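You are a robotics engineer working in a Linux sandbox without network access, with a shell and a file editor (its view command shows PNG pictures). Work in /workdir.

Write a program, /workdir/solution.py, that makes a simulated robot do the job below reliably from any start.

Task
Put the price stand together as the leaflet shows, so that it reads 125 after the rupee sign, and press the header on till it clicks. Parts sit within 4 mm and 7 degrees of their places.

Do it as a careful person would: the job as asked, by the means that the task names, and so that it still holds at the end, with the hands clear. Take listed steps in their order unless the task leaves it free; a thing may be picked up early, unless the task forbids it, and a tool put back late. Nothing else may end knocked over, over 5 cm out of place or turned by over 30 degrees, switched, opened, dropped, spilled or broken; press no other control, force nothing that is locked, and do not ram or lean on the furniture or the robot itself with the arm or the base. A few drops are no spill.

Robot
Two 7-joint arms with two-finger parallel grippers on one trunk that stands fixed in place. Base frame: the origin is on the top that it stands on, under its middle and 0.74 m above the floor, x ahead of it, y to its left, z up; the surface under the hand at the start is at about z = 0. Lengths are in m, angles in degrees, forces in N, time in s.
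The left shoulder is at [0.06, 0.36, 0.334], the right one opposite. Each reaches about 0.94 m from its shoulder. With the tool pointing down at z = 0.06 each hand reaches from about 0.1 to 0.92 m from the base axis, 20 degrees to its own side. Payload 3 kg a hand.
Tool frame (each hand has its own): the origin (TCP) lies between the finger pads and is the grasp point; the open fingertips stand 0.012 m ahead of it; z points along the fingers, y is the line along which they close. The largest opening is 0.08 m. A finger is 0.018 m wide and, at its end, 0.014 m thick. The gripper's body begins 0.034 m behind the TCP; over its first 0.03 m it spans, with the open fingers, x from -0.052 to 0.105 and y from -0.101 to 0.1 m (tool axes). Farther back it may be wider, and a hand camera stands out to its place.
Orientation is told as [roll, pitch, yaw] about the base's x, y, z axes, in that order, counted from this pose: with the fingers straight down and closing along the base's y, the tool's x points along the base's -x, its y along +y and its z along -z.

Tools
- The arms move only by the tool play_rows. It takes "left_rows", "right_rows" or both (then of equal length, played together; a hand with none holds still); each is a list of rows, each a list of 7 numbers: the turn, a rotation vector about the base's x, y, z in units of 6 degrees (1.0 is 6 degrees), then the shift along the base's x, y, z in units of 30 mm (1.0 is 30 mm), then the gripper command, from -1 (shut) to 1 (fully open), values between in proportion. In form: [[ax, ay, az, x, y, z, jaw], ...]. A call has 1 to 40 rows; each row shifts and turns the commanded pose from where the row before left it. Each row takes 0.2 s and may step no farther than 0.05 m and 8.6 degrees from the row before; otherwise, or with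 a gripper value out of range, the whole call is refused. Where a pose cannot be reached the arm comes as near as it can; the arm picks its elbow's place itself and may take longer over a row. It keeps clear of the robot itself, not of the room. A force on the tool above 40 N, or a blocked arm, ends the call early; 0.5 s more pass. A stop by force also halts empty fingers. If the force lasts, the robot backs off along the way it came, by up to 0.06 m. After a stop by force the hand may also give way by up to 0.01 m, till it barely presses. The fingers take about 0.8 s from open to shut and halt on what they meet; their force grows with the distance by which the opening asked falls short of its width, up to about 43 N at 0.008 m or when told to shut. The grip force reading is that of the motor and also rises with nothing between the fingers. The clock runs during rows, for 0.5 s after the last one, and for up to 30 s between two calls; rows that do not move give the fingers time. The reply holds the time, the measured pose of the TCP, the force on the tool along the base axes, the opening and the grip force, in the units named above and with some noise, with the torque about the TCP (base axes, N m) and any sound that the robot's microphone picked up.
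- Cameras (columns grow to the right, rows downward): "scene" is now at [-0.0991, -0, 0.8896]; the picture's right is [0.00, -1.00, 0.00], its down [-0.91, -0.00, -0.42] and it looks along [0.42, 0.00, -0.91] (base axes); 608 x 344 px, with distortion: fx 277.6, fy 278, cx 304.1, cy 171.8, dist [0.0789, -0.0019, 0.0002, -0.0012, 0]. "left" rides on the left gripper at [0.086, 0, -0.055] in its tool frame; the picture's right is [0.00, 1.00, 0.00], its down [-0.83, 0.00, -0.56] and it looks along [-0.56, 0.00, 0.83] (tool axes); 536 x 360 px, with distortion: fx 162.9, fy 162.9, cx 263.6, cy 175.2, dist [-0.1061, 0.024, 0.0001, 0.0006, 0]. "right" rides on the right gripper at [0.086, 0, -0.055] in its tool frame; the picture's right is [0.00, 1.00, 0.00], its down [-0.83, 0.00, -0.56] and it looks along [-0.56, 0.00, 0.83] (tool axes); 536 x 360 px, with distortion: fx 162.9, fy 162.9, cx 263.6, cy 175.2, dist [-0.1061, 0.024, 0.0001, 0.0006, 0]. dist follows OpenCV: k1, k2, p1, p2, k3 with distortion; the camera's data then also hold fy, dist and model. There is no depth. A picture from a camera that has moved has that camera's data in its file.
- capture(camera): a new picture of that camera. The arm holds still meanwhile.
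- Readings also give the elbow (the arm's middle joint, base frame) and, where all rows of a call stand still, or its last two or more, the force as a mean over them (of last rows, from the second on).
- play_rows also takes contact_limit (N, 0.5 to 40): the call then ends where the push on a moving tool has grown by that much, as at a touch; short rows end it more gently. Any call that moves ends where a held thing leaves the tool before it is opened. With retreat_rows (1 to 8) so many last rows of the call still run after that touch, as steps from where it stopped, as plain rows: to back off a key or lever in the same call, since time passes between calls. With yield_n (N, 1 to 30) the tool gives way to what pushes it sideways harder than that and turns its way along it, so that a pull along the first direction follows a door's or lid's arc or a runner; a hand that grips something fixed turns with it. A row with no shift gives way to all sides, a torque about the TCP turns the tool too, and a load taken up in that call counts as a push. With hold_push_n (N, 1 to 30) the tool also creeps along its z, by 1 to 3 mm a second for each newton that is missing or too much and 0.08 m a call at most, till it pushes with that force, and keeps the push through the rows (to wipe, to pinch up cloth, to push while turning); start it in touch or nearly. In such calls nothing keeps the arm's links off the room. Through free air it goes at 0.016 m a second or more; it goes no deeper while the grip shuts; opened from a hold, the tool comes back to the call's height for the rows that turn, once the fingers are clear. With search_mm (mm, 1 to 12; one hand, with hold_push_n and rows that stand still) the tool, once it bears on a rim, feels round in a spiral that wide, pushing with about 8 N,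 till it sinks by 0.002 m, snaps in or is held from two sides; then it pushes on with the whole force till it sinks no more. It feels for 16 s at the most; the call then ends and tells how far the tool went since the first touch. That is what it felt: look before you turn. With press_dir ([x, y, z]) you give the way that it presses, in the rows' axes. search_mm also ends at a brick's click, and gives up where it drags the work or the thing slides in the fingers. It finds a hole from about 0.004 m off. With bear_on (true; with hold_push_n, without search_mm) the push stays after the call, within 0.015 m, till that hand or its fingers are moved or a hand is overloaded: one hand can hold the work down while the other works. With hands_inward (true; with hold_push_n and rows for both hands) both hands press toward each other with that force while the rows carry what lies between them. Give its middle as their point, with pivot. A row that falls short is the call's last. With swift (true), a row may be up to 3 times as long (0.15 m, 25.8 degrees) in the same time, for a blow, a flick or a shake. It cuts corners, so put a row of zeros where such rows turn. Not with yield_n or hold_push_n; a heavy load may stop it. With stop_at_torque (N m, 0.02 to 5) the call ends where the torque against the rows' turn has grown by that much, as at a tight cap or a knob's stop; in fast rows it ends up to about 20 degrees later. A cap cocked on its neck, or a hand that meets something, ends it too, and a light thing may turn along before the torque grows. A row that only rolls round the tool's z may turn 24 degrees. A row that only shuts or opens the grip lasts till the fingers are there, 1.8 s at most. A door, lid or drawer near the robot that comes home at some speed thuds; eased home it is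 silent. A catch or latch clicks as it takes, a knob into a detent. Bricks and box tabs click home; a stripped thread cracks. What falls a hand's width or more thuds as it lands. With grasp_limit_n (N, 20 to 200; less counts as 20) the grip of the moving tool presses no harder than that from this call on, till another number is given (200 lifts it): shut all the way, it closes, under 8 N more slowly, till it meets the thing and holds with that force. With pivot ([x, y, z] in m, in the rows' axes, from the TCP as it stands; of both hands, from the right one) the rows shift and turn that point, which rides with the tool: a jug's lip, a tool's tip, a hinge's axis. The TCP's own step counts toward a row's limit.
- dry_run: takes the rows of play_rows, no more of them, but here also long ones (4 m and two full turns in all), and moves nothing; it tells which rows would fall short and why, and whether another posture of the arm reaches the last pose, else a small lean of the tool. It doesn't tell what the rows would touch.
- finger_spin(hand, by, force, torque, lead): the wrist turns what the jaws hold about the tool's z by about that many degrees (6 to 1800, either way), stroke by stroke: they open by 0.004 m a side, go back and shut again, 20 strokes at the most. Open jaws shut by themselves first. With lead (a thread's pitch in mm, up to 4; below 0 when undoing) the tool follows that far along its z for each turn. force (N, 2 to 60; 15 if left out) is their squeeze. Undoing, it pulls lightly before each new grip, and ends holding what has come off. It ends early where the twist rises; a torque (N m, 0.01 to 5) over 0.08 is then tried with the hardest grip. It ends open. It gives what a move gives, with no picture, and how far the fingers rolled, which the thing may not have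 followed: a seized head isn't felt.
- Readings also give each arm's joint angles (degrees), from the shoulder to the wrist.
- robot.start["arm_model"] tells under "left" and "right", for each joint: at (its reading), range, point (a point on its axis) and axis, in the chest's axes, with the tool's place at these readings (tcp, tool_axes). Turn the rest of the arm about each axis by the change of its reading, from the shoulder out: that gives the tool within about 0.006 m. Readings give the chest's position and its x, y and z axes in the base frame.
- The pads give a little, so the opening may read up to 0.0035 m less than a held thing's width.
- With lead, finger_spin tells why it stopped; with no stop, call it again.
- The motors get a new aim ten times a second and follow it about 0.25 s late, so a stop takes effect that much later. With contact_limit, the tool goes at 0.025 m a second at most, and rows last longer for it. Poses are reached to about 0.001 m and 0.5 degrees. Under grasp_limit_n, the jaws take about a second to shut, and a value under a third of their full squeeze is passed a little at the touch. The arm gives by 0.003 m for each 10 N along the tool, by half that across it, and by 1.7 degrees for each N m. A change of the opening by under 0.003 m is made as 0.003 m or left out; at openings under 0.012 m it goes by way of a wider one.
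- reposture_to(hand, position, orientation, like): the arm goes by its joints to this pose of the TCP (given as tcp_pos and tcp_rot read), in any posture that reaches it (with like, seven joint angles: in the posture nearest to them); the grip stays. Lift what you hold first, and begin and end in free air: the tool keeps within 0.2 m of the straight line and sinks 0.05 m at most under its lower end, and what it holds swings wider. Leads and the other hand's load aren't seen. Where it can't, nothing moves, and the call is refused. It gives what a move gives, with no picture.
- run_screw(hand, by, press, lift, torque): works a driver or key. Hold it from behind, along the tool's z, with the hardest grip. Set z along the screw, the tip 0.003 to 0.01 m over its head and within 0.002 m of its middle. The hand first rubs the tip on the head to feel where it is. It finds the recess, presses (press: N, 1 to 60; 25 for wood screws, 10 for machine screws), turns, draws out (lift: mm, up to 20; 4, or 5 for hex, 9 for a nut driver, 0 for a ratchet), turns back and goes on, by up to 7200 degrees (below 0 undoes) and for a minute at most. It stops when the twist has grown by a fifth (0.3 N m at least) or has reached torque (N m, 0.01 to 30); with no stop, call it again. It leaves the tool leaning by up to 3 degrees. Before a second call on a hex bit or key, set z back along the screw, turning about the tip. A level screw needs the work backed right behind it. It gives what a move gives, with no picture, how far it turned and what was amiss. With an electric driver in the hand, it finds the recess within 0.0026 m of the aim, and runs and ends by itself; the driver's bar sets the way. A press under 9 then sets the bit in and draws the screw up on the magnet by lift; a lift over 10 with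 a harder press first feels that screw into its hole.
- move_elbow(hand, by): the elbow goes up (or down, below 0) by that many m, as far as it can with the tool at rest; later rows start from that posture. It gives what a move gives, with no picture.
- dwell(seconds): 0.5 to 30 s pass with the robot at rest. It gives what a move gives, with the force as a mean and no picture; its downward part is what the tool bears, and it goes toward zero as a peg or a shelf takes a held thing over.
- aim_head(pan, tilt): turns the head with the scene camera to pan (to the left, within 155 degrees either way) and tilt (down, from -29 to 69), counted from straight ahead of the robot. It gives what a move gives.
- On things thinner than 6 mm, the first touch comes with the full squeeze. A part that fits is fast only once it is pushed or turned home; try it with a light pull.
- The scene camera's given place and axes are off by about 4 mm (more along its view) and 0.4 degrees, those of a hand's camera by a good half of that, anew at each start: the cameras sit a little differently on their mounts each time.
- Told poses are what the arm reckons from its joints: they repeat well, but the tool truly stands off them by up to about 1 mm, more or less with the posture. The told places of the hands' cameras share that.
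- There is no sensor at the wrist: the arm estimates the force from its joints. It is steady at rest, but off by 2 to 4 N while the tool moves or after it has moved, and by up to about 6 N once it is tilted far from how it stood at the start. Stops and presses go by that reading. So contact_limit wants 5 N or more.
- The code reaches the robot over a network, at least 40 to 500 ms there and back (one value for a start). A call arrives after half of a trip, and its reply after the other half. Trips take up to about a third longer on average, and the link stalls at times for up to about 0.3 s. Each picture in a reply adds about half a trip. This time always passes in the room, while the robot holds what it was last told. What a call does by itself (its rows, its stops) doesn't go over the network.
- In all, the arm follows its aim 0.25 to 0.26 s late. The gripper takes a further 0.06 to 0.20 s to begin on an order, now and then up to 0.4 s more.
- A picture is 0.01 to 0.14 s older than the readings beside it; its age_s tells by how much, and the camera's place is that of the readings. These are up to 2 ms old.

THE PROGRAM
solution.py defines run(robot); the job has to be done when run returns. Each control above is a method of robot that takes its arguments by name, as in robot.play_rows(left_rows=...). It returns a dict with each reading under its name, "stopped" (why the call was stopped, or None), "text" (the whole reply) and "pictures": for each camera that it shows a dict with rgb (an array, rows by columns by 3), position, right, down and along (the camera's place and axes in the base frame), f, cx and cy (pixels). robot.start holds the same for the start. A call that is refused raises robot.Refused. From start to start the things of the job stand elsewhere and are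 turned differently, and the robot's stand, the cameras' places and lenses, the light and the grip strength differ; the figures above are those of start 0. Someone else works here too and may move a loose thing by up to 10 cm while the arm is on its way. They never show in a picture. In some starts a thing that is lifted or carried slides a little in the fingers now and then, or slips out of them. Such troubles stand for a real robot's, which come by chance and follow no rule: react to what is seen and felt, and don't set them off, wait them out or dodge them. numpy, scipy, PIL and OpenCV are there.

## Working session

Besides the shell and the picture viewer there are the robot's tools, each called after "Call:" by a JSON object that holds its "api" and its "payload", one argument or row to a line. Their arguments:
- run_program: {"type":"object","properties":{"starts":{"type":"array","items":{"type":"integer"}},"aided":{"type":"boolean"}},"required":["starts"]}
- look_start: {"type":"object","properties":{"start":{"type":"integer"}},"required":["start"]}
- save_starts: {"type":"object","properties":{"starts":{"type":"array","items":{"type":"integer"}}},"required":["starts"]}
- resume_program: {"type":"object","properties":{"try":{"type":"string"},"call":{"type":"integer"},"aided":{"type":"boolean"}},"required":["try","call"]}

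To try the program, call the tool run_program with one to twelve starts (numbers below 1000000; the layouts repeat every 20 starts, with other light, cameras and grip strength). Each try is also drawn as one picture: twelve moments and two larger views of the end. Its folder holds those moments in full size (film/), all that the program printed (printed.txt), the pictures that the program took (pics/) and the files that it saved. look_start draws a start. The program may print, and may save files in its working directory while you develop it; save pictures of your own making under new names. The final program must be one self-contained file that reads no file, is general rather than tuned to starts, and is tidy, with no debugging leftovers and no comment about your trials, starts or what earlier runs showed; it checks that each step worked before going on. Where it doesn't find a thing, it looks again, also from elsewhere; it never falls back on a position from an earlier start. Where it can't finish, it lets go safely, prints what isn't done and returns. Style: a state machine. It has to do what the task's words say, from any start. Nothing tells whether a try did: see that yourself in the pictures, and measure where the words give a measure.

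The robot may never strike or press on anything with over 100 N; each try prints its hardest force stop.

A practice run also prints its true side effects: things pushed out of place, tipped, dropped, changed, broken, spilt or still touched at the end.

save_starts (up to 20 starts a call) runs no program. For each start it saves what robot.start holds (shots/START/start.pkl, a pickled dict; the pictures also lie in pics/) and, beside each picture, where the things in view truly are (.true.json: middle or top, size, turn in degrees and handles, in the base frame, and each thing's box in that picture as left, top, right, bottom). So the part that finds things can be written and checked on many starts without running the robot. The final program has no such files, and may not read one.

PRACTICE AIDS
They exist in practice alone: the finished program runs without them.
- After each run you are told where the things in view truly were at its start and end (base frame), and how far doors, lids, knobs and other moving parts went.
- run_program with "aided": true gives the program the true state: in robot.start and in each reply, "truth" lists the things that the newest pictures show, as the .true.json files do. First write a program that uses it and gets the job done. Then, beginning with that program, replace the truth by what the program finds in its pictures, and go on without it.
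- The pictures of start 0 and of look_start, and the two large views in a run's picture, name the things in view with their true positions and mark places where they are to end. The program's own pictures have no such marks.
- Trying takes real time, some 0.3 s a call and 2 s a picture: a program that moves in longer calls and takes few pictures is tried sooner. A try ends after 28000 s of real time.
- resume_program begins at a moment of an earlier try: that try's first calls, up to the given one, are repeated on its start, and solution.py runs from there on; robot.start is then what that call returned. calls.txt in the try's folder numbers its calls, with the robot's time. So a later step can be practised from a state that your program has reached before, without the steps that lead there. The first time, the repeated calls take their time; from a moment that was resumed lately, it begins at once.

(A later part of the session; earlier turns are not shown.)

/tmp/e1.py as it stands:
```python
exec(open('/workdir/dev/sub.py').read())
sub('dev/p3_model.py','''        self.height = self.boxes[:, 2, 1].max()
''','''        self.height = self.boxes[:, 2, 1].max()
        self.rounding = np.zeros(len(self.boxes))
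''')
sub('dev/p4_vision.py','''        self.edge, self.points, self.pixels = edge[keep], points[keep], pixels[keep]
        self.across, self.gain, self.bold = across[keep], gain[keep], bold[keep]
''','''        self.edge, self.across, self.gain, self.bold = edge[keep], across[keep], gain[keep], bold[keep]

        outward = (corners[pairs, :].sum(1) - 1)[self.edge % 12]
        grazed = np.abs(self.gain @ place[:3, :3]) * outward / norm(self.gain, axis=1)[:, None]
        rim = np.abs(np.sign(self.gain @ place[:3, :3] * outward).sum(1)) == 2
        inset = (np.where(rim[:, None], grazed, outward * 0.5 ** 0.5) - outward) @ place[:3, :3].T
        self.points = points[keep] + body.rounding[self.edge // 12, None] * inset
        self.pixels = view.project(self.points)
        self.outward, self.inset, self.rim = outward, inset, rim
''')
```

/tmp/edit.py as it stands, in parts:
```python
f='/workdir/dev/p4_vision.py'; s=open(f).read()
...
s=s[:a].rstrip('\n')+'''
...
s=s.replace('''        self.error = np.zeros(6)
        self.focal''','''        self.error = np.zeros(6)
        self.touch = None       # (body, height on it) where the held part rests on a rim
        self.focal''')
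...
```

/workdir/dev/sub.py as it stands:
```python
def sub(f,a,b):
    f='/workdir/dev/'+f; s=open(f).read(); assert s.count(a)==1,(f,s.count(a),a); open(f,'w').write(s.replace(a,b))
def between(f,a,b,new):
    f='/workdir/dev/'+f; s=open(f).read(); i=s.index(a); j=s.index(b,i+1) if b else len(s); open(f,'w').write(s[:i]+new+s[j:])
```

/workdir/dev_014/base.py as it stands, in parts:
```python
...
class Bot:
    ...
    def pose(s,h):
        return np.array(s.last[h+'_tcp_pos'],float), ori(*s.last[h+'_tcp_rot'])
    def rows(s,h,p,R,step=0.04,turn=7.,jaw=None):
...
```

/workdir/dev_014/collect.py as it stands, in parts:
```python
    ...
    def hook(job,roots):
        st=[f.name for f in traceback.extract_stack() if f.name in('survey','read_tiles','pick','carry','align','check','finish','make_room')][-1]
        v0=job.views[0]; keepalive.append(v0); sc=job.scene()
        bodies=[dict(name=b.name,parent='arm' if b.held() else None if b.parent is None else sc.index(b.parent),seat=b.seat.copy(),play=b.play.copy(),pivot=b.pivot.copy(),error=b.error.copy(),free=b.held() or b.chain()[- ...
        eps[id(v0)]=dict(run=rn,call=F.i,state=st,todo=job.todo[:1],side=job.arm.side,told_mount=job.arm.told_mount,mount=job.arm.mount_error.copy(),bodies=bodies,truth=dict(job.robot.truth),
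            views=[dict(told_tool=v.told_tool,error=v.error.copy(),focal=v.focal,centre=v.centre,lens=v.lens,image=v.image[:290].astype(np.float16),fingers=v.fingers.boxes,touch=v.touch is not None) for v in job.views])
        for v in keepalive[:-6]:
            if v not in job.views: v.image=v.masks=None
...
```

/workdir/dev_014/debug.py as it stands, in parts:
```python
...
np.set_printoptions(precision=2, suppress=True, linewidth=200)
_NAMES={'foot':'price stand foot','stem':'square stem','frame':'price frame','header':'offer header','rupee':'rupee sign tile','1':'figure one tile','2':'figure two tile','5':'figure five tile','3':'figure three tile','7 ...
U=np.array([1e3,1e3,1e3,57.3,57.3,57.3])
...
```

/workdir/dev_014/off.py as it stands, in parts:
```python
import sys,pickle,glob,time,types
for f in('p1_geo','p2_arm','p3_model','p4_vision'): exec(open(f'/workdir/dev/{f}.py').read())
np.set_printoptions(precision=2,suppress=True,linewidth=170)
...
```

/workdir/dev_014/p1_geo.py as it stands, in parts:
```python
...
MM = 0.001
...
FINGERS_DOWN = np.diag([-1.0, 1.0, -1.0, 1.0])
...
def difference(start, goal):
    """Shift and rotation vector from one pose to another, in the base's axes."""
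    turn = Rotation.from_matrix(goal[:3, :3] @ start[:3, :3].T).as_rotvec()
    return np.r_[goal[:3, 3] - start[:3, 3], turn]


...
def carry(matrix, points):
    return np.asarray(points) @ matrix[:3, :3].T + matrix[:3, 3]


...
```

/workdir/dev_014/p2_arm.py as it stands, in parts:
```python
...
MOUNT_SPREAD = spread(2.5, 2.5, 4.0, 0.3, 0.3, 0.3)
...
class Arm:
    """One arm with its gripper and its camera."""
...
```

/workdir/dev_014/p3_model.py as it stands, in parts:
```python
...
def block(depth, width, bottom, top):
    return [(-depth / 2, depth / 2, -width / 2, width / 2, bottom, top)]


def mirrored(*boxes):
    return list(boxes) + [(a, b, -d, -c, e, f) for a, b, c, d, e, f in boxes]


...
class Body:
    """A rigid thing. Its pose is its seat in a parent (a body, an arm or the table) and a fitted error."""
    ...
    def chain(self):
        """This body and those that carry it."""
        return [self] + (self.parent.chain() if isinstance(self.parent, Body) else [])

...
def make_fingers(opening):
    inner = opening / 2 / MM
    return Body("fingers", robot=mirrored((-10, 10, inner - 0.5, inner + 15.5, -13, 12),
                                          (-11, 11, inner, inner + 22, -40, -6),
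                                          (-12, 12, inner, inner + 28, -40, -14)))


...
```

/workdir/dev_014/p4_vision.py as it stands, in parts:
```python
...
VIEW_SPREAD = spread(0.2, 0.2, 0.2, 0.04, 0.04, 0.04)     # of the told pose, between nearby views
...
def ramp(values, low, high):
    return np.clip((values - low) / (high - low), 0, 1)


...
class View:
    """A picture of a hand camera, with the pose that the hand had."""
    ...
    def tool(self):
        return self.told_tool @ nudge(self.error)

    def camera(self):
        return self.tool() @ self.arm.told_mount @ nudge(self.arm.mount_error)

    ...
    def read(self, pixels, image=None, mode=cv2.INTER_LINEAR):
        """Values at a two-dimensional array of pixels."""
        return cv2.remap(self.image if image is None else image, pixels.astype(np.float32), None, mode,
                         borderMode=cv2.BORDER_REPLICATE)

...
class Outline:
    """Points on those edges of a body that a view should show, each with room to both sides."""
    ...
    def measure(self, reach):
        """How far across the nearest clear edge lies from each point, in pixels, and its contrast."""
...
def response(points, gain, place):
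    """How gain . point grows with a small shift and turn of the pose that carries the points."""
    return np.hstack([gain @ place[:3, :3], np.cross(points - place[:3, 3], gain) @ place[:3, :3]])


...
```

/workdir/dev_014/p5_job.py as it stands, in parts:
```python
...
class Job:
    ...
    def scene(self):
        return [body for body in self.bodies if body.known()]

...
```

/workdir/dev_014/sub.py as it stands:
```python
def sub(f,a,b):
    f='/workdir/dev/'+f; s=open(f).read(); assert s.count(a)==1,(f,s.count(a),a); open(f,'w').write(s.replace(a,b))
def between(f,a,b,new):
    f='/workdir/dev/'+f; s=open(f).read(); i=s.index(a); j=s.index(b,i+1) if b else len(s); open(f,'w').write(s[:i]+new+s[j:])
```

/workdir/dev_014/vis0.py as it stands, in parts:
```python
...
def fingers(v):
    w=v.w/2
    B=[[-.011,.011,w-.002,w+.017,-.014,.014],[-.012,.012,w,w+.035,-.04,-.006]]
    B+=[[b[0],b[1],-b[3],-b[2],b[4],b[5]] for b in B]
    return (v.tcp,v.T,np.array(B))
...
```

```bash
cd /workdir; sed -i "s#'dev/#'#" /tmp/e1.py; python /tmp/e1.py; cat > dev/ba.py <<'E'
"""offline bundle adjustment of the model's sizes over recorded runs"""
import sys,pickle,glob,time,os
os.environ['OMP_NUM_THREADS']='1'; os.environ['OPENBLAS_NUM_THREADS']='1'
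exec(''.join(open(f'/workdir/dev/{f}.py').read() for f in('p1_geo','p2_arm','p3_model','p4_vision')))
np.set_printoptions(precision=2,suppress=True,linewidth=200); U=np.array([1e3,1e3,1e3,57.3,57.3,57.3]); cv2.setNumThreads(1)
NAMES={'foot':'price stand foot','stem':'square stem','frame':'price frame','header':'offer header','rupee':'rupee sign tile','1':'figure one tile','2':'figure two tile','5':'figure five tile','3':'figure three tile','7':'figure seven tile','parts holder':'parts holder','tile holder':'tile holder'}
G0=dict(P=124.8,PH=12,SO=33.2,SI=21.6,SH=46,rP=1,rS=.5, W=19.6,L=85,rW=.5,
 FB=6.8,FI=3.3,FL=3.3,FF=6.8,FW=99,F0=20.8,F1=28,F2=33,FT=78,wl=1.4,we=95.6,lp=5.3,le=91.6,pitch=48.5,CO=29.6,CT=20,rF=.3,rC=.3,
 HD=13.8,HW=197.6,HH=25.3,YD=3.8,YW=169.7,YT=69.9,rH=.5,rY=.3,TD=4.9,TW=43.6,TH=70,rT=.3,
 BD=190.4,BW=220.4,BH=18,rB=1,RD=70,RW=100,R1=17,R2=39,RM=0,rR=1, bold=0,fold=0)
def sock(outer,inner,bottom,top):
    far,near=outer/2,inner/2
    return [(-far,-near,-far,far,bottom,top),(near,far,-far,far,bottom,top)]+mirrored((-near,near,near,far,bottom,top))
def shape(name,g):
    globals().update(g)
    if name=='foot': return dict(dark=block(P,P,0,PH)+sock(SO,SI,PH,SH)),[rP]+[rS]*4
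    if name=='stem': return dict(metal=block(W,W,0,L)),[rW]
    if name=='frame':
        plates=[(FI,FB,-FW,FW,F0,FT),(-FF,FI,-FW,FW,F0,F1),(-FF,-FL,-FW,FW,F1,F2)]
        walls=[(-FL,FI,-wl,wl,F1,FT)]+mirrored((-FL,FI,pitch-wl,pitch+wl,F1,FT),(-FL,FI,we,FW,F1,FT))
        lips=[(-FF,-FL,-lp,lp,F2,FT)]+mirrored((-FF,-FL,pitch-lp,pitch+lp,F2,FT),(-FF,-FL,le,FW,F2,FT))
        return dict(red=plates+walls+lips+sock(CO,21.6,0,CT)),[rF]*13+[rC]*4
    if name=='header': return dict(red=block(HD,HW,0,HH),yellow=block(YD,YW,HH,YT)),[rH,rY]
    if name=='parts holder': return dict(wood=block(BD,BW,0,BH)),[rB]
    if name=='tile holder': return dict(wood=[(-RD,RM,-RW,RW,0,R1),(RM,RD,-RW,RW,0,R2)]),[rR]*2
    return dict(white=block(TD,TW,0,TH)),[rT]
def arrays(name,g):
    d,r=shape(name,g); return np.vstack(list(d.values())).reshape(-1,3,2)*MM,np.array(r)*MM
KEYS=list(G0); DER={}
for nm in list(NAMES)+['tile']:
    a=arrays(nm,G0); DER[nm]=[np.stack([arrays(nm,dict(G0,**{k:G0[k]+1}))[i]-a[i] for k in KEYS],-1) for i in(0,1)]
class Ep:
    def __init__(s,e,arms):
        s.e=e; key=(e['run'],e['side'])
        if key not in arms:
            a=arms[key]=Arm.__new__(Arm); a.told_mount=e['told_mount']; a.mount_error=e['mount'].copy(); a.lens=np.zeros(4); a.key=key
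        s.arm=arms[key]; s.views=[]; s.scene=[]
        for d in e['views']:
            v=View.__new__(View); vars(v).update(d); v.arm=s.arm; v.half=d['image']; v.fingers=make_fingers(.02); v.fingers.boxes=d['fingers']; v.error=d['error'].copy(); v.f0,v.k0=v.focal,np.array(v.lens); s.views.append(v)
        for d in e['bodies']:
            b=Body(d['name'],**shape(d['name'],G0)[0]); s.scene.append(b)
        for b,d in zip(s.scene,e['bodies']):
            b.parent=s.arm if d['parent']=='arm' else None if d['parent'] is None else s.scene[d['parent']]; b.seat,b.play,b.pivot,b.error=d['seat'],d['play'],d['pivot'],d['error'].copy()
        s.bodies=[b for b,d in zip(s.scene,e['bodies']) if d['free']]
    def system(s,g,reach,tol,dump=None):
        arm,views,bodies=s.arm,s.views,s.bodies; n0=len(KEYS)+10
        for b in s.scene: b.boxes,b.rounding=arrays(b.name,g)
        free=views+bodies; slot={t:slice(n0+6*k,n0+6*k+6) for k,t in enumerate(free)}
        apart=[norm(difference(v.told_tool,views[-1].told_tool)*(1,1,1,.1,.1,.1)) for v in views]
        sp=np.concatenate([VIEW_SPREAD*(VS[0]+VS[1]*d) for d in apart]+[b.play for b in bodies]); N=n0+len(sp)
        A=[];M=[];Wt=[]
        for v in views:
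            v.image=np.pad(v.half.astype(np.float32),((0,70),(0,0),(0,0))); v.focal=v.f0*(1+arm.lens[0]+np.array([0,arm.lens[1]])); v.lens=v.k0+np.r_[arm.lens[2:],0,0,0]
            for b in bodies:
                o=Outline(v,b,s.scene,min(reach,2.5))
                if not len(o.edge): continue
                miss,con=o.measure(reach); J=np.zeros((len(miss),N))
                at=o.pixels+miss[:,None]*o.across; step=(v.read((at+1.2*o.across)[:,None])-v.read((at-1.2*o.across)[:,None]))[:,0].mean(1); lvl=v.read(at[:,None])[:,0].mean(1)
                pol=-np.clip(step/(lvl+.05),-1,1)
                J[:,KEYS.index('bold')]=pol*o.bold; J[:,KEYS.index('fold')]=pol*~o.bold
                miss=miss-pol*np.where(o.bold,g['bold'],g['fold'])
                db,dr=DER[b.name]; box=o.edge//12; loc=o.gain@b.pose(v.tool())[:3,:3]
                for k in range(3): J[:,:len(KEYS)]+=(loc[:,k]*(o.outward[:,k]!=0))[:,None]*db[box,k,(o.outward[:,k]>0).astype(int)]
                J[:,:len(KEYS)]+=(o.gain*o.inset).sum(1)[:,None]*dr[box]
                J[:,n0-10:n0-4]=-response(o.points,o.gain,v.camera())
                rel=(o.pixels-v.centre); r2=((rel/v.focal)**2).sum(1)*1.1; ra=(rel*o.across).sum(1)
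                J[:,n0-4:n0]=np.c_[ra,rel[:,1]*o.across[:,1],ra*r2,ra*r2*r2]
                if not b.held(): J[:,slot[v]]=-response(o.points,o.gain,v.tool())
                for l in b.chain():
                    if l in slot: J[:,slot[l]]=response(o.points,o.gain,l.pose(v.tool())@l.pivot)
                var=.25**2+(.12**2+(.1*MM*norm(o.gain,axis=1))**2)*np.bincount(o.edge)[o.edge]
                w=ramp(con,.03,.1)*np.where(o.bold,1,.5)/var/(1+(miss/tol)**2)
                A.append(J);M.append(miss);Wt.append(w)
                if dump is not None: dump.append((s,v,b,o,miss,con,pol))
            v.image=None
        A,M,Wt=np.vstack(A),np.concatenate(M),np.concatenate(Wt)
        H=A.T@(A*Wt[:,None]); r=A.T@(Wt*M); err=np.concatenate([t.error for t in free])
        H[n0:,n0:]+=np.diag(sp**-2); r[n0:]-=err/sp**2
        s.K=np.linalg.solve(H[n0:,n0:],np.c_[H[n0:,:n0],r[n0:]]); s.free=free; s.stat=((Wt*M*M).sum(),Wt.sum(),(err**2/sp**2).sum())
        return H[:n0,:n0]-H[:n0,n0:]@s.K[:,:-1], r[:n0]-H[:n0,n0:]@s.K[:,-1]
    def update(s,d):
        x=s.K[:,-1]-s.K[:,:-1]@d
        for k,t in enumerate(s.free): t.error=t.error+x[6*k:6*k+6]
    def T(s,b):
        t=s.e['truth'].get(NAMES.get(b.name))
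        return None if not t else (carry(b.pose(s.views[-1].tool()),[0,0,{'parts holder':.0335}.get(b.name,b.height)/2])-t['centre'])*1e3
VS=[.6,8]
def load(pat='*'):
    arms={}; eps=[Ep(e,arms) for f in sorted(glob.glob(f'/tmp/eps/{pat}.pkl')) for e in pickle.load(open(f,'rb'))]
    for e in eps: e.arm.mount_error=e.e['mount'].copy()
    return eps,arms
def step(eps,arms,g,reach=1.5,tol=.5,gs=1.,ls=(1e-6,)*4,dump=None,fixed=()):
    nk=len(KEYS); al=list(arms.values()); N=nk+10*len(al); H=np.zeros((N,N)); r=np.zeros(N); ix=lambda a:np.r_[:nk,nk+10*al.index(a):nk+10*al.index(a)+10]
    for e in eps:
        h,b=e.system(g,reach,tol,dump); i=ix(e.arm); H[np.ix_(i,i)]+=h; r[i]+=b
    sp=np.r_[[1e-5 if k in fixed else gs for k in KEYS],np.tile(np.r_[MOUNT_SPREAD,ls],len(al))]
    cur=np.r_[[0 if k in fixed or gs<1e-3 else g[k]-G0[k] for k in KEYS],np.concatenate([np.r_[a.mount_error,a.lens] for a in al])]
    H+=np.diag(sp**-2); C=inv(H*sp*sp[:,None])*sp*sp[:,None]; d=C@(r-cur/sp**2)
    for k,x in zip(KEYS,d): g[k]+=x
    for a in al: a.mount_error=a.mount_error+d[ix(a)][nk:nk+6]; a.lens=a.lens+d[ix(a)][nk+6:]; a.sd=np.sqrt(np.diag(C))[ix(a)][nk:]
    for e in eps: e.update(d[ix(e.arm)])
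    st=np.sum([e.stat for e in eps],0); print('chi %.0f weight %.0f rms %.3f prior %.0f'%(st[0],st[1],np.sqrt(st[0]/st[1]),st[2]),flush=True)
    return np.sqrt(np.diag(C))[:nk]
def report(eps,arms):
    for a in arms.values(): print(a.key[0][-2:],a.key[1][0],a.mount_error*U,a.lens*100)
    rel={}
    for e in eps:
        held=[b for b in e.scene if b.held()]
        if held and e.e['state']=='align':
            nm=held[0].name; c={b.name:b for b in e.scene}[{'stem':'foot','frame':'stem'}.get(nm,'frame')]; a,b=e.T(held[0]),e.T(c)
            if a is None or b is None: continue
            t=e.views[-1].tool(); fw=-t[:3,0]*(1,1,0); fw/=norm(fw); ax=np.array([fw,np.cross([0,0,1],fw),[0,0,1]])
            rel.setdefault(nm if nm in('stem','frame','header') else 'tile',[]).append(np.r_[ax@a,ax@b,ax@(a-b)])
    for k,v in rel.items(): print(k,len(v),'mean held/carrier/diff (ahead,side,up)',np.mean(v,0),'sd',np.std(v,0)[6:])
    return rel
def save(eps,arms,g,f): pickle.dump((g,[(a.mount_error,a.lens) for a in arms.values()],[[t.error for t in e.views+e.bodies] for e in eps]),open(f,'wb'))
def restore(eps,arms,f):
    g,al,er=pickle.load(open(f,'rb'))
    for a,(m,l) in zip(arms.values(),al): a.mount_error,a.lens=m,l
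    for e,x in zip(eps,er):
        for t,y in zip(e.views+e.bodies,x): t.error=y
    return dict(G0,**g)
E
cat > /tmp/b1.py <<'E'
exec(open('/workdir/dev/ba.py').read())
eps,arms=load(); print(len(eps)); print('online'); report(eps,{})
g={k:0 if k[0]=='r' else v for k,v in G0.items()}
t=time.time()
for r,tol in((2.5,1),(1.5,.6),(1.5,.5)): step(eps,arms,g,r,tol,gs=1e-5)
print(time.time()-t); report(eps,arms)
g=dict(G0)
for r,tol in((2,.8),(1.5,.6),(1.5,.5),(1.5,.5),(1.5,.4),(1.5,.4)): sd=step(eps,arms,g,r,tol,gs=1)
print(' '.join('%s=%.2f(%.2f)'%(k,g[k],s) for k,s in zip(KEYS,sd))); report(eps,arms); save(eps,arms,g,'/tmp/ba1.pkl')
E
python /tmp/b1.py
```

```text
197
online
stem 11 mean held/carrier/diff (ahead,side,up) [-0.    0.01  0.68  0.32 -0.01 -0.76 -0.33  0.02  1.44] sd [0.63 0.27 0.38]
frame 7 mean held/carrier/diff (ahead,side,up) [-0.73 -0.09  0.93 -0.46  0.08 -1.1  -0.28 -0.18  2.03] sd [0.48 0.57 0.46]
tile 37 mean held/carrier/diff (ahead,side,up) [-0.08  0.02  0.89  1.37 -0.24  0.18 -1.45  0.25  0.71] sd [2.68 0.42 3.12]
header 5 mean held/carrier/diff (ahead,side,up) [-0.49  0.25  0.8  -0.11  0.16  1.01 -0.37  0.09 -0.22] sd [0.3  0.55 0.47]
chi 64265 weight 252687 rms 0.504 prior 1863
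chi 25477 weight 297748 rms 0.293 prior 2261
chi 18827 weight 294241 rms 0.253 prior 2177
72.9160225391388
41 r [-1.62 -0.5  -6.9  -0.19  0.13  0.51] [-0. -0. -0.  0.]
41 l [ 0.73 -1.1  -4.53 -0.5   0.15  0.1 ] [-0. -0. -0. -0.]
42 r [-0.87  1.77 -2.42 -0.15 -0.17  0.17] [-0. -0. -0. -0.]
42 l [-2.35  4.46  0.22  0.06  0.14 -0.05] [-0. -0. -0. -0.]
47 r [ 0.97 -0.22 -5.09 -0.36 -0.05  0.12] [-0. -0. -0. -0.]
47 l [-1.45  3.27 -4.39 -0.28 -0.12  0.16] [-0. -0. -0. -0.]
49 r [-2.96 -0.46 -4.56 -0.46 -0.16  0.03] [-0. -0. -0. -0.]
50 r [ 1.83  3.18  1.17  0.2  -0.1   0.17] [-0.  0.  0.  0.]
50 l [-1.4   0.81  3.67 -0.18  0.18  0.43] [-0. -0.  0.  0.]
52 r [ 0.52 -1.65  2.08 -0.13  0.09  0.03] [-0. -0. -0. -0.]
52 l [ 2.32  0.92 -3.31 -0.3   0.05  0.04] [-0. -0. -0. -0.]
55 r [ 0.85  2.02 -2.62 -0.2  -0.03 -0.05] [-0. -0. -0.  0.]
55 l [ 0.65  2.87 -1.98  0.02  0.08  0.21] [-0. -0. -0. -0.]
58 r [-0.51 -2.73 -1.51 -0.14  0.29  0.14] [-0. -0. -0. -0.]
58 l [ 0.97  1.19  0.16 -0.04  0.04 -0.12] [-0. -0. -0. -0.]
stem 11 mean held/carrier/diff (ahead,side,up) [-0.1   0.05  0.55  0.07  0.03 -0.43 -0.17  0.02  0.97] sd [0.71 0.27 0.85]
frame 7 mean held/carrier/diff (ahead,side,up) [-0.29 -0.19  0.75 -0.05 -0.03 -1.19 -0.24 -0.16  1.94] sd [0.29 0.5  0.45]
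tile 37 mean held/carrier/diff (ahead,side,up) [-0.41 -0.01  0.9   0.82 -0.37  0.19 -1.23  0.36  0.71] sd [2.58 0.44 2.76]
header 5 mean held/carrier/diff (ahead,side,up) [-0.17  0.18  0.65  0.01  0.09  0.71 -0.18  0.09 -0.06] sd [0.22 0.56 0.58]
chi 27606 weight 305069 rms 0.301 prior 2068
chi 18770 weight 320277 rms 0.242 prior 1778
chi 15106 weight 311654 rms 0.220 prior 1674
chi 14881 weight 314023 rms 0.218 prior 1559
chi 11932 weight 299836 rms 0.199 prior 1533
chi 11876 weight 300969 rms 0.199 prior 1419
P=125.47(0.06) PH=14.25(0.11) SO=33.59(0.10) SI=20.57(0.10) SH=45.26(0.10) rP=5.22(0.13) rS=-0.05(0.19) W=19.55(0.05) L=84.54(0.11) rW=0.83(0.13) FB=7.04(0.02) FI=3.00(0.02) FL=3.06(0.02) FF=7.01(0.02) FW=98.93(0.04) F0=20.28(0.09) F1=29.07(0.15) F2=32.86(0.10) FT=78.03(0.07) wl=1.65(0.02) we=94.75(0.04) lp=5.48(0.02) le=90.90(0.04) pitch=48.21(0.02) CO=30.07(0.04) CT=19.91(0.10) rF=0.89(0.04) rC=1.02(0.11) HD=14.02(0.05) HW=197.82(0.12) HH=25.27(0.09) YD=4.06(0.04) YW=169.71(0.12) YT=70.08(0.09) rH=1.05(0.11) rY=0.80(0.08) TD=4.81(0.02) TW=43.67(0.03) TH=69.77(0.08) rT=0.08(0.04) BD=190.23(0.12) BW=219.72(0.14) BH=17.72(0.16) rB=-0.37(0.30) RD=69.78(0.04) RW=99.79(0.05) R1=16.72(0.12) R2=38.87(0.11) RM=0.05(0.05) rR=-0.23(0.15) bold=0.23(0.01) fold=0.00(0.01)
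41 r [-1.62 -0.57 -5.69 -0.12  0.13  0.51] [ 0. -0. -0. -0.]
41 l [ 0.69 -0.58 -3.61 -0.33  0.16  0.09] [ 0. -0. -0. -0.]
42 r [-0.89  1.63 -1.32 -0.1  -0.15  0.16] [ 0. -0. -0. -0.]
42 l [-2.44  3.71  0.42  0.01  0.18 -0.05] [-0. -0. -0. -0.]
47 r [ 0.99 -0.14 -3.94 -0.26 -0.05  0.1 ] [ 0. -0. -0. -0.]
47 l [-1.54  3.29 -3.64 -0.18 -0.08  0.12] [ 0. -0. -0. -0.]
49 r [-3.11 -0.51 -3.24 -0.37 -0.07 -0.04] [-0. -0. -0. -0.]
50 r [ 1.92  2.53  1.67  0.16 -0.11  0.18] [-0.  0.  0.  0.]
50 l [-1.39  0.39  3.87 -0.04  0.21  0.35] [-0. -0. -0. -0.]
52 r [ 0.53 -1.56  3.39 -0.06  0.11  0.01] [ 0. -0. -0. -0.]
52 l [ 2.26  0.93 -2.41 -0.21  0.06  0.02] [-0. -0. -0. -0.]
55 r [ 0.95  2.04 -1.48 -0.14 -0.05 -0.01] [ 0. -0.  0.  0.]
55 l [ 0.64  2.61 -1.39  0.05  0.1   0.17] [-0. -0. -0. -0.]
58 r [-0.47 -2.62 -0.13 -0.09  0.26  0.13] [ 0. -0. -0. -0.]
58 l [ 0.92  1.14  1.05  0.04  0.06 -0.14] [ 0. -0. -0. -0.]
stem 11 mean held/carrier/diff (ahead,side,up) [-0.51  0.09  0.58  0.24  0.1  -0.01 -0.74 -0.01  0.58] sd [0.73 0.27 0.95]
frame 7 mean held/carrier/diff (ahead,side,up) [-0.16 -0.18  0.15 -0.04 -0.03 -0.7  -0.12 -0.15  0.85] sd [0.37 0.49 0.36]
tile 37 mean held/carrier/diff (ahead,side,up) [-0.19 -0.    0.38  0.52 -0.32  0.01 -0.71  0.31  0.37] sd [2.54 0.44 2.77]
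header 5 mean held/carrier/diff (ahead,side,up) [ 0.19  0.2   0.28  0.22  0.03  0.22 -0.02  0.17  0.07] sd [0.29 0.56 0.55]
```

```bash
cd /workdir; ls runs/014_start49/film runs/014_start52/film; python -c "
import cv2,glob
for f in sorted(glob.glob('runs/014_start52/film/*')): print(f,cv2.imread(f).shape if f.endswith(('png','jpg')) else '')"
```

```text
runs/014_start49/film:
00_0s.png
01_23s.png
02_47s.png
03_66s.png
04_90s.png
05_113s.png
06_141s.png
07_176s.png
08_218s.png
09_257s.png
10_320s.png
11_392s.png

runs/014_start52/film:
00_0s.png
01_36s.png
02_73s.png
03_111s.png
04_160s.png
05_222s.png
06_349s.png
07_479s.png
08_624s.png
09_730s.png
10_854s.png
11_959s.png
runs/014_start52/film/00_0s.png (400, 640, 3)
runs/014_start52/film/01_36s.png (400, 640, 3)
runs/014_start52/film/02_73s.png (400, 640, 3)
runs/014_start52/film/03_111s.png (400, 640, 3)
runs/014_start52/film/04_160s.png (400, 640, 3)
runs/014_start52/film/05_222s.png (400, 640, 3)
runs/014_start52/film/06_349s.png (400, 640, 3)
runs/014_start52/film/07_479s.png (400, 640, 3)
runs/014_start52/film/08_624s.png (400, 640, 3)
runs/014_start52/film/09_730s.png (400, 640, 3)
runs/014_start52/film/10_854s.png (400, 640, 3)
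runs/014_start52/film/11_959s.png (400, 640, 3)
```

View /workdir/runs/014_start52/film.png

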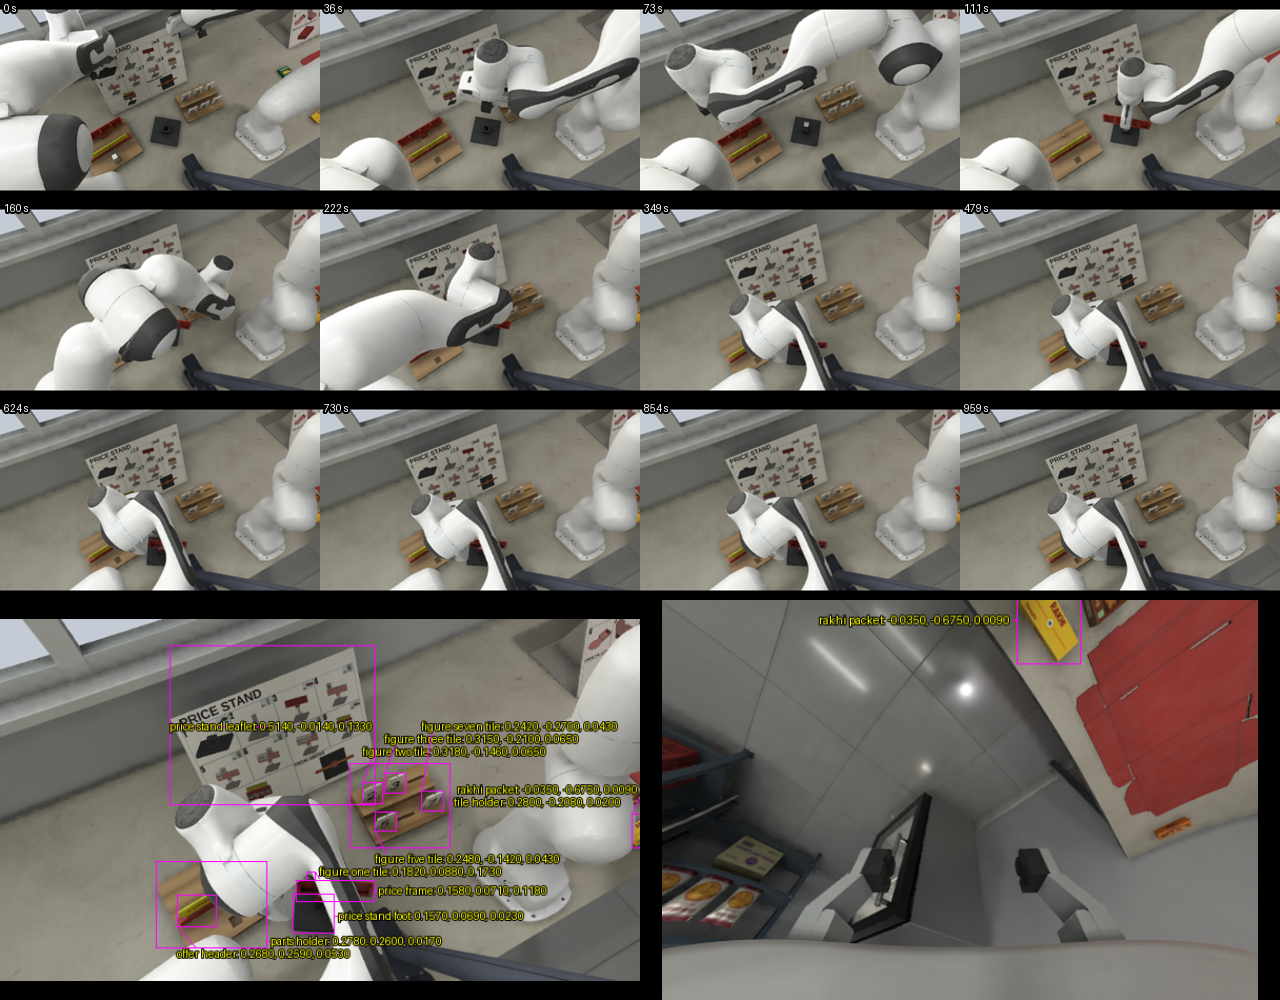

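```bash
cd /workdir; awk '$1>=236 && $1<=330' runs/014_start52/log.txt | sed 's/  */ /g' | cut -c1-190 | head -90; grep -n -i -E "foot|side eff|moved" runs/014_start52/printed.txt | head
```

```text
236 258.6 trial 1 0.07 [ 5.4 -0.1 61.2]
236 258.6 scan 1 [ 0. -6.3 15. -6. -0. 0. ]
236 258.6 trial 1 0.20 [-9.2 0. 47.9]
236 258.6 track True 1 foot s0.94 T[-2.8 -2. -1.2]/-0.0/t0 ; 1 s0.38 [ 0. 1.4 0. 1.8 -0. -0. ] T[-4.6 -5.8 19.9]/0.2/t13 ; frame s0.71 [-0.1 0.8 0.1 -0. 0.1 0. ] T[-1.7 -0.9 -1. ]/-0.0/t2
236 258.6 INSERT ['1'] l h=72.4 F=[0.5 0.4 1. ] w=4.4 ('mount', array([ 2.56, 0.85, -2.64, -0.73, -0.17, 0.15]))
237 260.5 home_in False [-3.78 -5.43 14.34 -1.91 1.45 0.14] F [0.6 0.6 2.4]
239 261.4 ALIGN ['1'] l h=76.7 F=[0.4 0.8 1.4] w=4.4 
241 262.1 trial 1 0.67 [-2.3 -0.2 48. ]
241 262.1 scan 1 [ 0. 10. -8.7 3.6 -0. 0. ]
241 262.1 trial 1 0.73 [ 7.8 0.1 55.8]
241 262.1 track True 1 foot s0.86 T[-3.1 -1.5 -0.3]/-0.3/t0 ; 1 s0.74 [ 0. -0.2 1.3 1.6 -0. -0. ] T[ 1.5 1.3 10.7]/-0.2/t9 ; frame s0.84 [-0.2 0.6 0.1 -0.4 -0. 1. ] T[-1.7 -0.9 -0. ]/-0.1/t2
243 263.5 trial 1 0.37 [ 9.8 -0. 54.1]
243 263.5 scan 1 [ 0. -0. 15. 3.6 0. 0. ]
243 263.5 trial 1 0.56 [ 9.5 -0. 38.9]
243 263.5 track True 1 foot s0.94 T[-2.9 -2.3 -0.6]/-0.1/t0 ; 1 s0.56 [-0. 0.1 0. -0. -0. 0. ] T[ 3.5 3.8 25.1]/-0.2/t14 ; frame s0.87 [-0.2 0.5 0.4 -0.7 0.3 -0. ] T[-1.6 -1.2 0.2]/-0.1/t2
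245 264.7 trial 1 0.57 [ 9.2 0.1 39.5]
245 264.7 scan 1 [ 0. 15. -15. 10.8 0. -0. ]
245 264.7 trial 1 0.47 [34.9 0.1 46.8]
245 264.7 track True 2 foot s0.96 T[-2.8 -2.5 -0.6]/-0.0/t0 ; 1 s0.56 [ 0. 0. -0.4 -0.6 -0.1 -0. ] T[ 5.4 5.7 24.9]/0.2/t19 ; frame s0.90 [ 0. 0.5 0.8 -0.8 -0.1 0. ] T[-1.3 -1. 0.8]/0.0/t2
246 266.8 INSERT ['1'] l h=71.1 F=[1.5 0.2 0.1] w=4.4 ('mount', array([ 2.48, 0.94, -2.85, -0.79, -0.15, 0.11]))
247 267.9 home_in False [ 1.02 -0.2 18.17 -0.33 0. -0.2 ] F [-0.5 -0.5 3. ]
249 268.7 ALIGN ['1'] l h=80.5 F=[ 0.2 2.1 -0.6] w=4.4 
251 269.5 trial 1 0.33 [ 9.3 0.1 39.5]
251 269.5 scan 1 [ 0. -15. 12.5 18. 0. 0. ]
251 269.5 trial 1 0.36 [ 3.6 -0.1 26.4]
251 269.5 track True 2 foot s0.96 T[-3.1 -2.2 -0.6]/-0.0/t0 ; 1 s0.55 [ 0.1 0. -0.4 -0.8 -0.1 -0. ] T[ 4.4 5. 24.7]/-0.2/t18 ; frame s0.90 [ 0.1 0.5 0.7 -0.8 -0.3 -0. ] T[-1.5 -0.8 0.7]/0.1/
253 271.0 trial 1 0.59 [10.2 0.2 39.2]
253 271.0 scan 1 [-0. 2.5 -3.7 19.2 0. -0. ]
253 271.0 trial 1 0.46 [24.9 0.1 37.6]
253 271.0 trial foot 0.63 [226. 4.7 -1.3]
253 271.0 trial foot 0.63 [226.1 4.8 -1.1]
253 271.0 trial foot 0.29 [-20.8 -10. -0.3]
253 271.0 trial foot 0.24 [ -39.4 -370.8 -0.1]
253 271.0 track False 3 foot s0.55 T[ 24.9 -27.2 -0.6]/-0.0/t0 ; 1 s0.58 [ 0.1 0. -0.4 -0.8 -0.1 -0. ] T[ 4.5 7. 24.5]/0.3/t19 ; frame s0.27 [ 0.1 0.5 0.7 -0.8 -0.3 -0. ] T[ 26.5 -23.8 0.7]/
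253 271.0 SURVEY ['1'] l h=62.1 F=[ 0.4 2.3 -0.7] w=4.4 
260 282.0 trial 1 0.77 [ 6.5 0. 40.1]
260 282.0 scan 1 [ -0. -2.5 -12.5 2.4 0. -0. ]
260 282.0 trial 1 0.67 [11.8 0.1 51.8]
260 282.0 trial foot 0.47 [231.5 5.2 -0.5]
260 282.0 trial foot 0.33 [-63. -10.2 -1.4]
260 282.0 trial foot 0.30 [248. -7.8 -0.3]
260 282.0 track True 3 foot s0.94 T[-1. 0.1 -0.4]/-0.1/t0 ; 1 s0.82 [ 0. -1.1 -0. -2.6 -0.1 -0. ] T[-2.3 -1.4 26.3]/0.2/t0 ; frame s0.76 [-0.4 -0.1 0. -1.4 0.6 1.3] T[-1.1 1.3 -0.5]/0.1/t2
260 282.0 CARRY ['1'] l h=174.2 F=[ 0.3 1.3 -1.3] w=4.4 
262 285.1 trial 1 0.31 [ 7.7 0.2 39.4]
262 285.1 scan 1 [ -0. -13.8 15. 8.4 0. -0. ]
262 285.1 trial 1 0.45 [-1.2 -0.4 25.5]
262 285.1 track True 1 foot s0.93 T[-0.2 -1.7 -0.6]/-0.1/t0 ; 1 s0.36 [-0.1 0.8 0. 0.5 0. 0. ] T[-2.5 -3.5 41.3]/-0.1/t17 ; frame s0.74 [ 0.1 0.3 0.1 -0.5 -0.1 0.2] T[ 0.6 -0.6 -0.5]/0.2/t2
262 285.1 ALIGN ['1'] l h=168.7 F=[ 0. 2.2 -0.5] w=4.4 
264 286.6 trial 1 0.36 [-1.2 -0.4 25.6]
264 286.6 scan 1 [-0. -6.2 13.7 -6. -0. -0. ]
264 286.6 trial 1 0.17 [-14.4 -0.5 15.2]
264 286.6 track True 2 foot s0.96 T[-0.3 -1.9 -0.5]/-0.0/t0 ; 1 s0.47 [-0. 0.3 -0. 0.4 0. 0. ] T[ 1. 3.3 41.3]/0.2/t27 ; frame s0.84 [-0.4 0.5 0.7 -0.7 0. 1.1] T[0.9 0.4 0.9]/0.1/t2
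266 288.2 trial 1 0.36 [-0.7 -0.5 25.4]
266 288.2 scan 1 [ 0. -1.2 12.5 2.4 0. -0. ]
266 288.2 trial 1 0.17 [-6.2 -0.5 14.6]
266 288.2 trial foot 0.46 [200.6 30. -1.3]
266 288.2 trial foot 0.46 [200.6 30. -1.1]
266 288.2 trial foot 0.26 [-12.4 -15.7 -1.2]
266 288.2 track False 3 foot s0.43 T[ 17.7 -17.9 -0.5]/-2.0/t0 ; 1 s0.52 [-0. 0.3 -0. 0.4 0. 0. ] T[ 1.2 4. 41.5]/0.3/t28 ; frame s0.31 [-0.4 0.5 0.7 -0.7 0. 1.1] T[ 22.9 -17.6 -0.1]/-1.9/t5
266 288.2 SURVEY ['1'] l h=61.6 F=[ 3.3 -0.1 1.2] w=4.6 
273 298.9 trial 1 0.45 [-1.6 -0.4 25.7]
273 298.9 scan 1 [ 0. 1.2 15. -18. 0. 0. ]
273 298.9 trial 1 0.17 [-13.8 -0.4 9.8]
273 298.9 trial foot 0.57 [198.3 35.8 -0.6]
273 298.9 trial foot 0.31 [-16.6 -3.3 -0.3]
273 298.9 trial foot 0.29 [234.5 7.2 -0.2]
273 298.9 track True 3 foot s0.84 T[0.2 0.6 0.3]/0.2/t0 ; 1 s0.65 [ 0.1 -0.9 -0. -0.8 -0.1 -0. ] T[-14.6 -8.3 38.7]/0.2/t1 ; frame s0.82 [-0.2 -0.1 0.1 -1.1 0.1 0.1] T[-0.2 1.3 0.5]/-0.0/t2
273 298.9 CARRY ['1'] l h=184.8 F=[-0.5 -0.4 -0.4] w=4.4 
275 302.2 trial 1 0.45 [-2.6 -0.2 25.9]
275 302.2 scan 1 [-0. -5. 12.5 -0. 0. 0. ]
275 302.2 trial 1 0.17 [-12.1 -0.2 16.4]
275 302.2 track True 1 foot s0.94 T[ 0.5 -0.4 -1.3]/0.0/t0 ; 1 s0.45 [ 0.1 -0.7 -0. -0.5 -0. -0. ] T[ 1.2 1.6 41.5]/0.6/t27 ; frame s0.81 [ 0.3 0.4 0.1 -0.5 -0.4 -0. ] T[ 1.6 0.8 -1.2]/0.0/t
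275 302.2 ALIGN ['1'] l h=172.4 F=[-0.1 1.5 -1.4] w=4.4 
277 303.6 trial 1 0.36 [-2.4 -0.2 25.9]
277 303.6 scan 1 [-0. -2.5 13.8 1.2 -0. -0. ]
277 303.6 trial 1 0.17 [-9.5 -0.3 14.3]
277 303.6 track True 2 foot s0.96 T[ 0.2 -0.2 -0.5]/0.0/t0 ; 1 s0.59 [ 0.1 -0.6 -0. -0.5 -0. -0. ] T[ 1. 2.2 41.9]/0.0/t27 ; frame s0.88 [-0.2 0.6 0.9 -0.6 -0.1 0.5] T[1.6 1.8 1.3]/-0.1/t2
279 305.6 trial 1 0.45 [-1.6 -0.4 25.6]
279 305.6 scan 1 [-0. 0. 11.2 14.4 -0. -0. ]
279 305.6 trial 1 0.17 [-0.2 -0.3 15. ]
279 305.6 trial foot 0.49 [182.2 47.6 -1.2]
279 305.6 trial foot 0.51 [182.3 47.6 -1.1]
279 305.6 trial foot 0.22 [ -5. -14.4 -0.6]
279 305.6 track False 3 foot s0.47 T[ 18.2 -13.2 -0.5]/-2.0/t0 ; 1 s0.65 [ 0.1 -0.6 -0. -0.5 -0. -0. ] T[ 0. 3.1 41.6]/0.5/t27 ; frame s0.36 [-0.2 0.6 0.9 -0.6 -0.1 0.5] T[ 23.6 -14.2 0.3]/-
279 305.6 SURVEY ['1'] l h=63.1 F=[ 3.5 -1.2 -0.7] w=4.4 
286 316.4 trial 1 0.45 [-1.8 -0.3 25.7]
286 316.4 scan 1 [ 0. -1.3 13.8 2.4 -0. -0. ]
286 316.4 trial 1 0.17 [-7.7 -0.3 13.8]
286 316.4 trial foot 0.54 [179.5 51.4 -0.6]
286 316.4 trial foot 0.26 [-51.4 -4.9 -1.3]
```

```bash
cd /workdir; awk '$1>=196 && $1<=236' runs/014_start52/log.txt | sed 's/  */ /g' | cut -c1-200 | head -60
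```

```text
197 224.9 trial 1 0.76 [ 1. -0. 65.3]
197 224.9 track True 4 foot s0.97 T[-2.1 -1. -1.3]/0.2/t0 ; 1 s0.96 [-0. 0.2 0.6 0.3 0. -0. ] T[ 0.7 -0.3 1.4]/0.5/t1 ; frame s0.86 [-0.1 -0. 0.5 -0.8 0.2 0. ] T[-2. -1.5 -0.4]/0.2/t2
199 227.4 trial 1 0.71 [ 1. 0.2 65.3]
199 227.4 scan 1 [-0. 0. 0. -0. -0. 0.]
199 227.4 trial 1 0.74 [ 2.5 0.2 64.8]
199 227.4 track True 5 foot s0.97 T[-2.3 -1.2 -1.5]/0.1/t0 ; 1 s0.94 [-0. 0.1 0.6 0.3 -0.2 0. ] T[0.3 0.2 1. ]/0.5/t2 ; frame s0.84 [-0. 0.1 0.6 -0.5 0.1 0. ] T[-2. -1.6 -0.3]/0.2/t2
199 227.4 INSERT ['1'] l h=56.8 F=[0.7 0.5 0.4] w=4.4 ('mount', array([ 2.35, 0.84, -2.09, -0.64, -0.11, 0.06]))
207 234.6 home_in True [-0.06 -0.17 1.24 0.4 -0.09 0.14] F [-1.4 1.8 0.7]
208 236.6 pushed 6 h=51.34 over mouth 1.34 F [-0.6 -0.6 0.5]
210 237.4 ALIGN ['1'] l h=61.1 F=[0.7 0. 0.2] w=4.4 
212 238.3 trial 1 0.79 [ 0.8 0.1 65.4]
212 238.3 track True 2 foot s0.95 T[-2.3 -1.2 -0.8]/0.1/t0 ; 1 s0.86 [-0. -0.2 0.3 0.3 0. 0. ] T[-0. -0.2 0.6]/0.3/t1 ; frame s0.90 [-0. 0.2 0.6 -0.5 0.2 -0.4] T[-1.8 -1.2 0.3]/-0.0/t2
214 239.7 track True 3 foot s0.96 T[-2.3 -1.1 -1. ]/0.1/t0 ; 1 s0.91 [-0. -0.1 0.4 0.3 -0. -0. ] T[-0.3 -0.6 0.9]/-0.1/t1 ; frame s0.92 [-0.2 0.1 0.7 -0.8 0.2 -0. ] T[-1.8 -1.1 0.4]/0.0/t2
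216 241.0 trial 1 0.79 [ 0.7 -0.1 65.6]
216 241.0 track True 4 foot s0.97 T[-2.3 -1.2 -1.1]/0.1/t0 ; 1 s0.90 [-0. -0.1 0.4 0.4 0. -0. ] T[0.3 0.3 0.5]/-0.1/t2 ; frame s0.87 [-0.1 0.1 0.8 -0.8 0.1 -0.1] T[-1.8 -1.1 0.4]/-0.0/t2
218 243.5 trial 1 0.71 [ 0.7 -0. 65.4]
218 243.5 scan 1 [ 0. -5. 6.2 7.2 -0. 0. ]
218 243.5 trial 1 0.69 [ 2.3 0. 58.8]
218 243.5 track True 5 foot s0.98 T[-2.6 -1.4 -1.3]/0.0/t0 ; 1 s0.92 [ 0. -0. 0.5 0.3 0. -0. ] T[ 0.1 -0. 1.1]/-0.1/t2 ; frame s0.86 [-0. 0.3 0.9 -0.7 0. -0.1] T[-1.8 -1.1 0.5]/-0.1/t2
218 243.5 INSERT ['1'] l h=57.4 F=[ 0.8 -0.6 -0.8] w=4.4 ('mount', array([ 2.46, 0.7 , -2.33, -0.7 , -0.15, 0.14]))
225 250.0 home_in True [ 0.35 0.14 0.68 -0.06 -0.2 -0.04] F [ 2.3 -0.9 -0.9]
226 251.8 pushed 6 h=50.77 over mouth 0.77 F [0.8 0.1 2.3]
228 252.6 ALIGN ['1'] l h=60.4 F=[-0.1 1.1 0.2] w=4.4 
230 253.6 track True 2 foot s0.96 T[-2.4 -1.2 -0.8]/0.1/t0 ; 1 s0.84 [-0. -0.1 0.4 0.3 0. 0. ] T[-0.1 -0.7 1.3]/-0.1/t2 ; frame s0.83 [-0.3 0.3 0.6 -0.6 0.1 0.6] T[-1.8 -1.1 0.4]/-0.1/t2
232 254.9 track True 3 foot s0.97 T[-2.6 -1.5 -1. ]/0.1/t0 ; 1 s0.90 [-0. 0. 0.5 0.3 -0. 0. ] T[-0.2 -0.6 1.1]/-0.1/t2 ; frame s0.86 [-0.3 0.3 0.8 -0.7 0.2 0.7] T[-1.8 -1.1 0.6]/-0.1/t2
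234 256.3 trial 1 0.65 [ 0.8 -0.1 65.4]
234 256.3 scan 1 [ 0. -6.2 3.8 10.8 -0. -0. ]
234 256.3 trial 1 0.74 [ 5.7 -0.1 61.3]
234 256.3 track True 1 foot s0.91 T[-1.8 -0.9 -0.5]/0.1/t0 ; 1 s0.74 [-0. 0.1 0.2 -0.1 0. 0. ] T[-0.8 -1.6 4.5]/0.0/t2 ; frame s0.86 [ 0. -0. 0.2 -0.8 -0.1 -0.1] T[-1.6 -1.3 -0.2]/-0.0/t2
236 258.6 trial 1 0.07 [ 5.4 -0.1 61.2]
236 258.6 scan 1 [ 0. -6.3 15. -6. -0. 0. ]
236 258.6 trial 1 0.20 [-9.2 0. 47.9]
236 258.6 track True 1 foot s0.94 T[-2.8 -2. -1.2]/-0.0/t0 ; 1 s0.38 [ 0. 1.4 0. 1.8 -0. -0. ] T[-4.6 -5.8 19.9]/0.2/t13 ; frame s0.71 [-0.1 0.8 0.1 -0. 0.1 0. ] T[-1.7 -0.9 -1. ]/-0.0/t2
236 258.6 INSERT ['1'] l h=72.4 F=[0.5 0.4 1. ] w=4.4 ('mount', array([ 2.56, 0.85, -2.64, -0.73, -0.17, 0.15]))
```

```bash
cd /workdir; cat > dev/slides.py <<'E'
"""true place of the held part in the hand over each carry"""
import sys,pickle,glob
exec(open('/workdir/dev/p1_geo.py').read()); np.set_printoptions(precision=1,suppress=True,linewidth=200)
for f in sorted(glob.glob(f'/workdir/runs/*{sys.argv[1]}*/rec.pkl')):
    d=pickle.load(open(f,'rb')); seq={}
    for i,(n,kw,r) in enumerate(d['calls']):
        if n!='capture' or not r.get('truth'): continue
        s=kw['camera']
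        if s=='scene' or r[s+'_width']>0.022: continue
        ro,pi,ya=r[s+'_tcp_rot']; T=pose(r[s+'_tcp_pos'],ya,pi,ro)@FINGERS_DOWN; t=r['truth']; t=t['things'] if isinstance(t,dict) else t
        c=min(t,key=lambda x:norm(np.array(x['centre'])-T[:3,3])); seq.setdefault((s[0],c['name']),[]).append((i,carry(inv(T),c['centre'])*1e3,r[s+'_width']))
    out=[]
    for k,v in seq.items():
        p=np.array([x[1] for x in v]); dev=np.abs(p-p[0]).max(0)
        out.append('%s%s%s'%(k[1].replace('figure ','').replace('price ','')[:6],p[0],'' if dev.max()<1.8 else ' MOVED%s@%d'%(dev,v[np.argmax(np.abs(p-p[0]).max(1)>=1.8)][0])))
    print(f.split('/')[-2],' '.join(out).replace('  ',' '))
E
python dev/slides.py 014; cat > /tmp/z.py <<'E'
import cv2,glob,numpy as np
fs=sorted(glob.glob('/workdir/runs/014_start58/pics/*right.png'))
ims=[]
for k in (7,8,9,11):
    im=cv2.imread(fs[k])[:290][::-1,::-1][0:200,130:410]; ims.append(cv2.resize((255*(im/255.)**0.6).astype(np.uint8),None,fx=2.8,fy=2.8,interpolation=cv2.INTER_CUBIC))
cv2.imwrite('/tmp/a.png',np.vstack([np.hstack(ims[:2]),np.hstack(ims[2:])]))
E
python /tmp/z.py
```

```text
Traceback (most recent call last):
  File "/workdir/dev/slides.py", line 9, in <module>
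    if s=='scene' or r[s+'_width']>0.022: continue
                     ~^^^^^^^^^^^^
KeyError: 'right_width'
```

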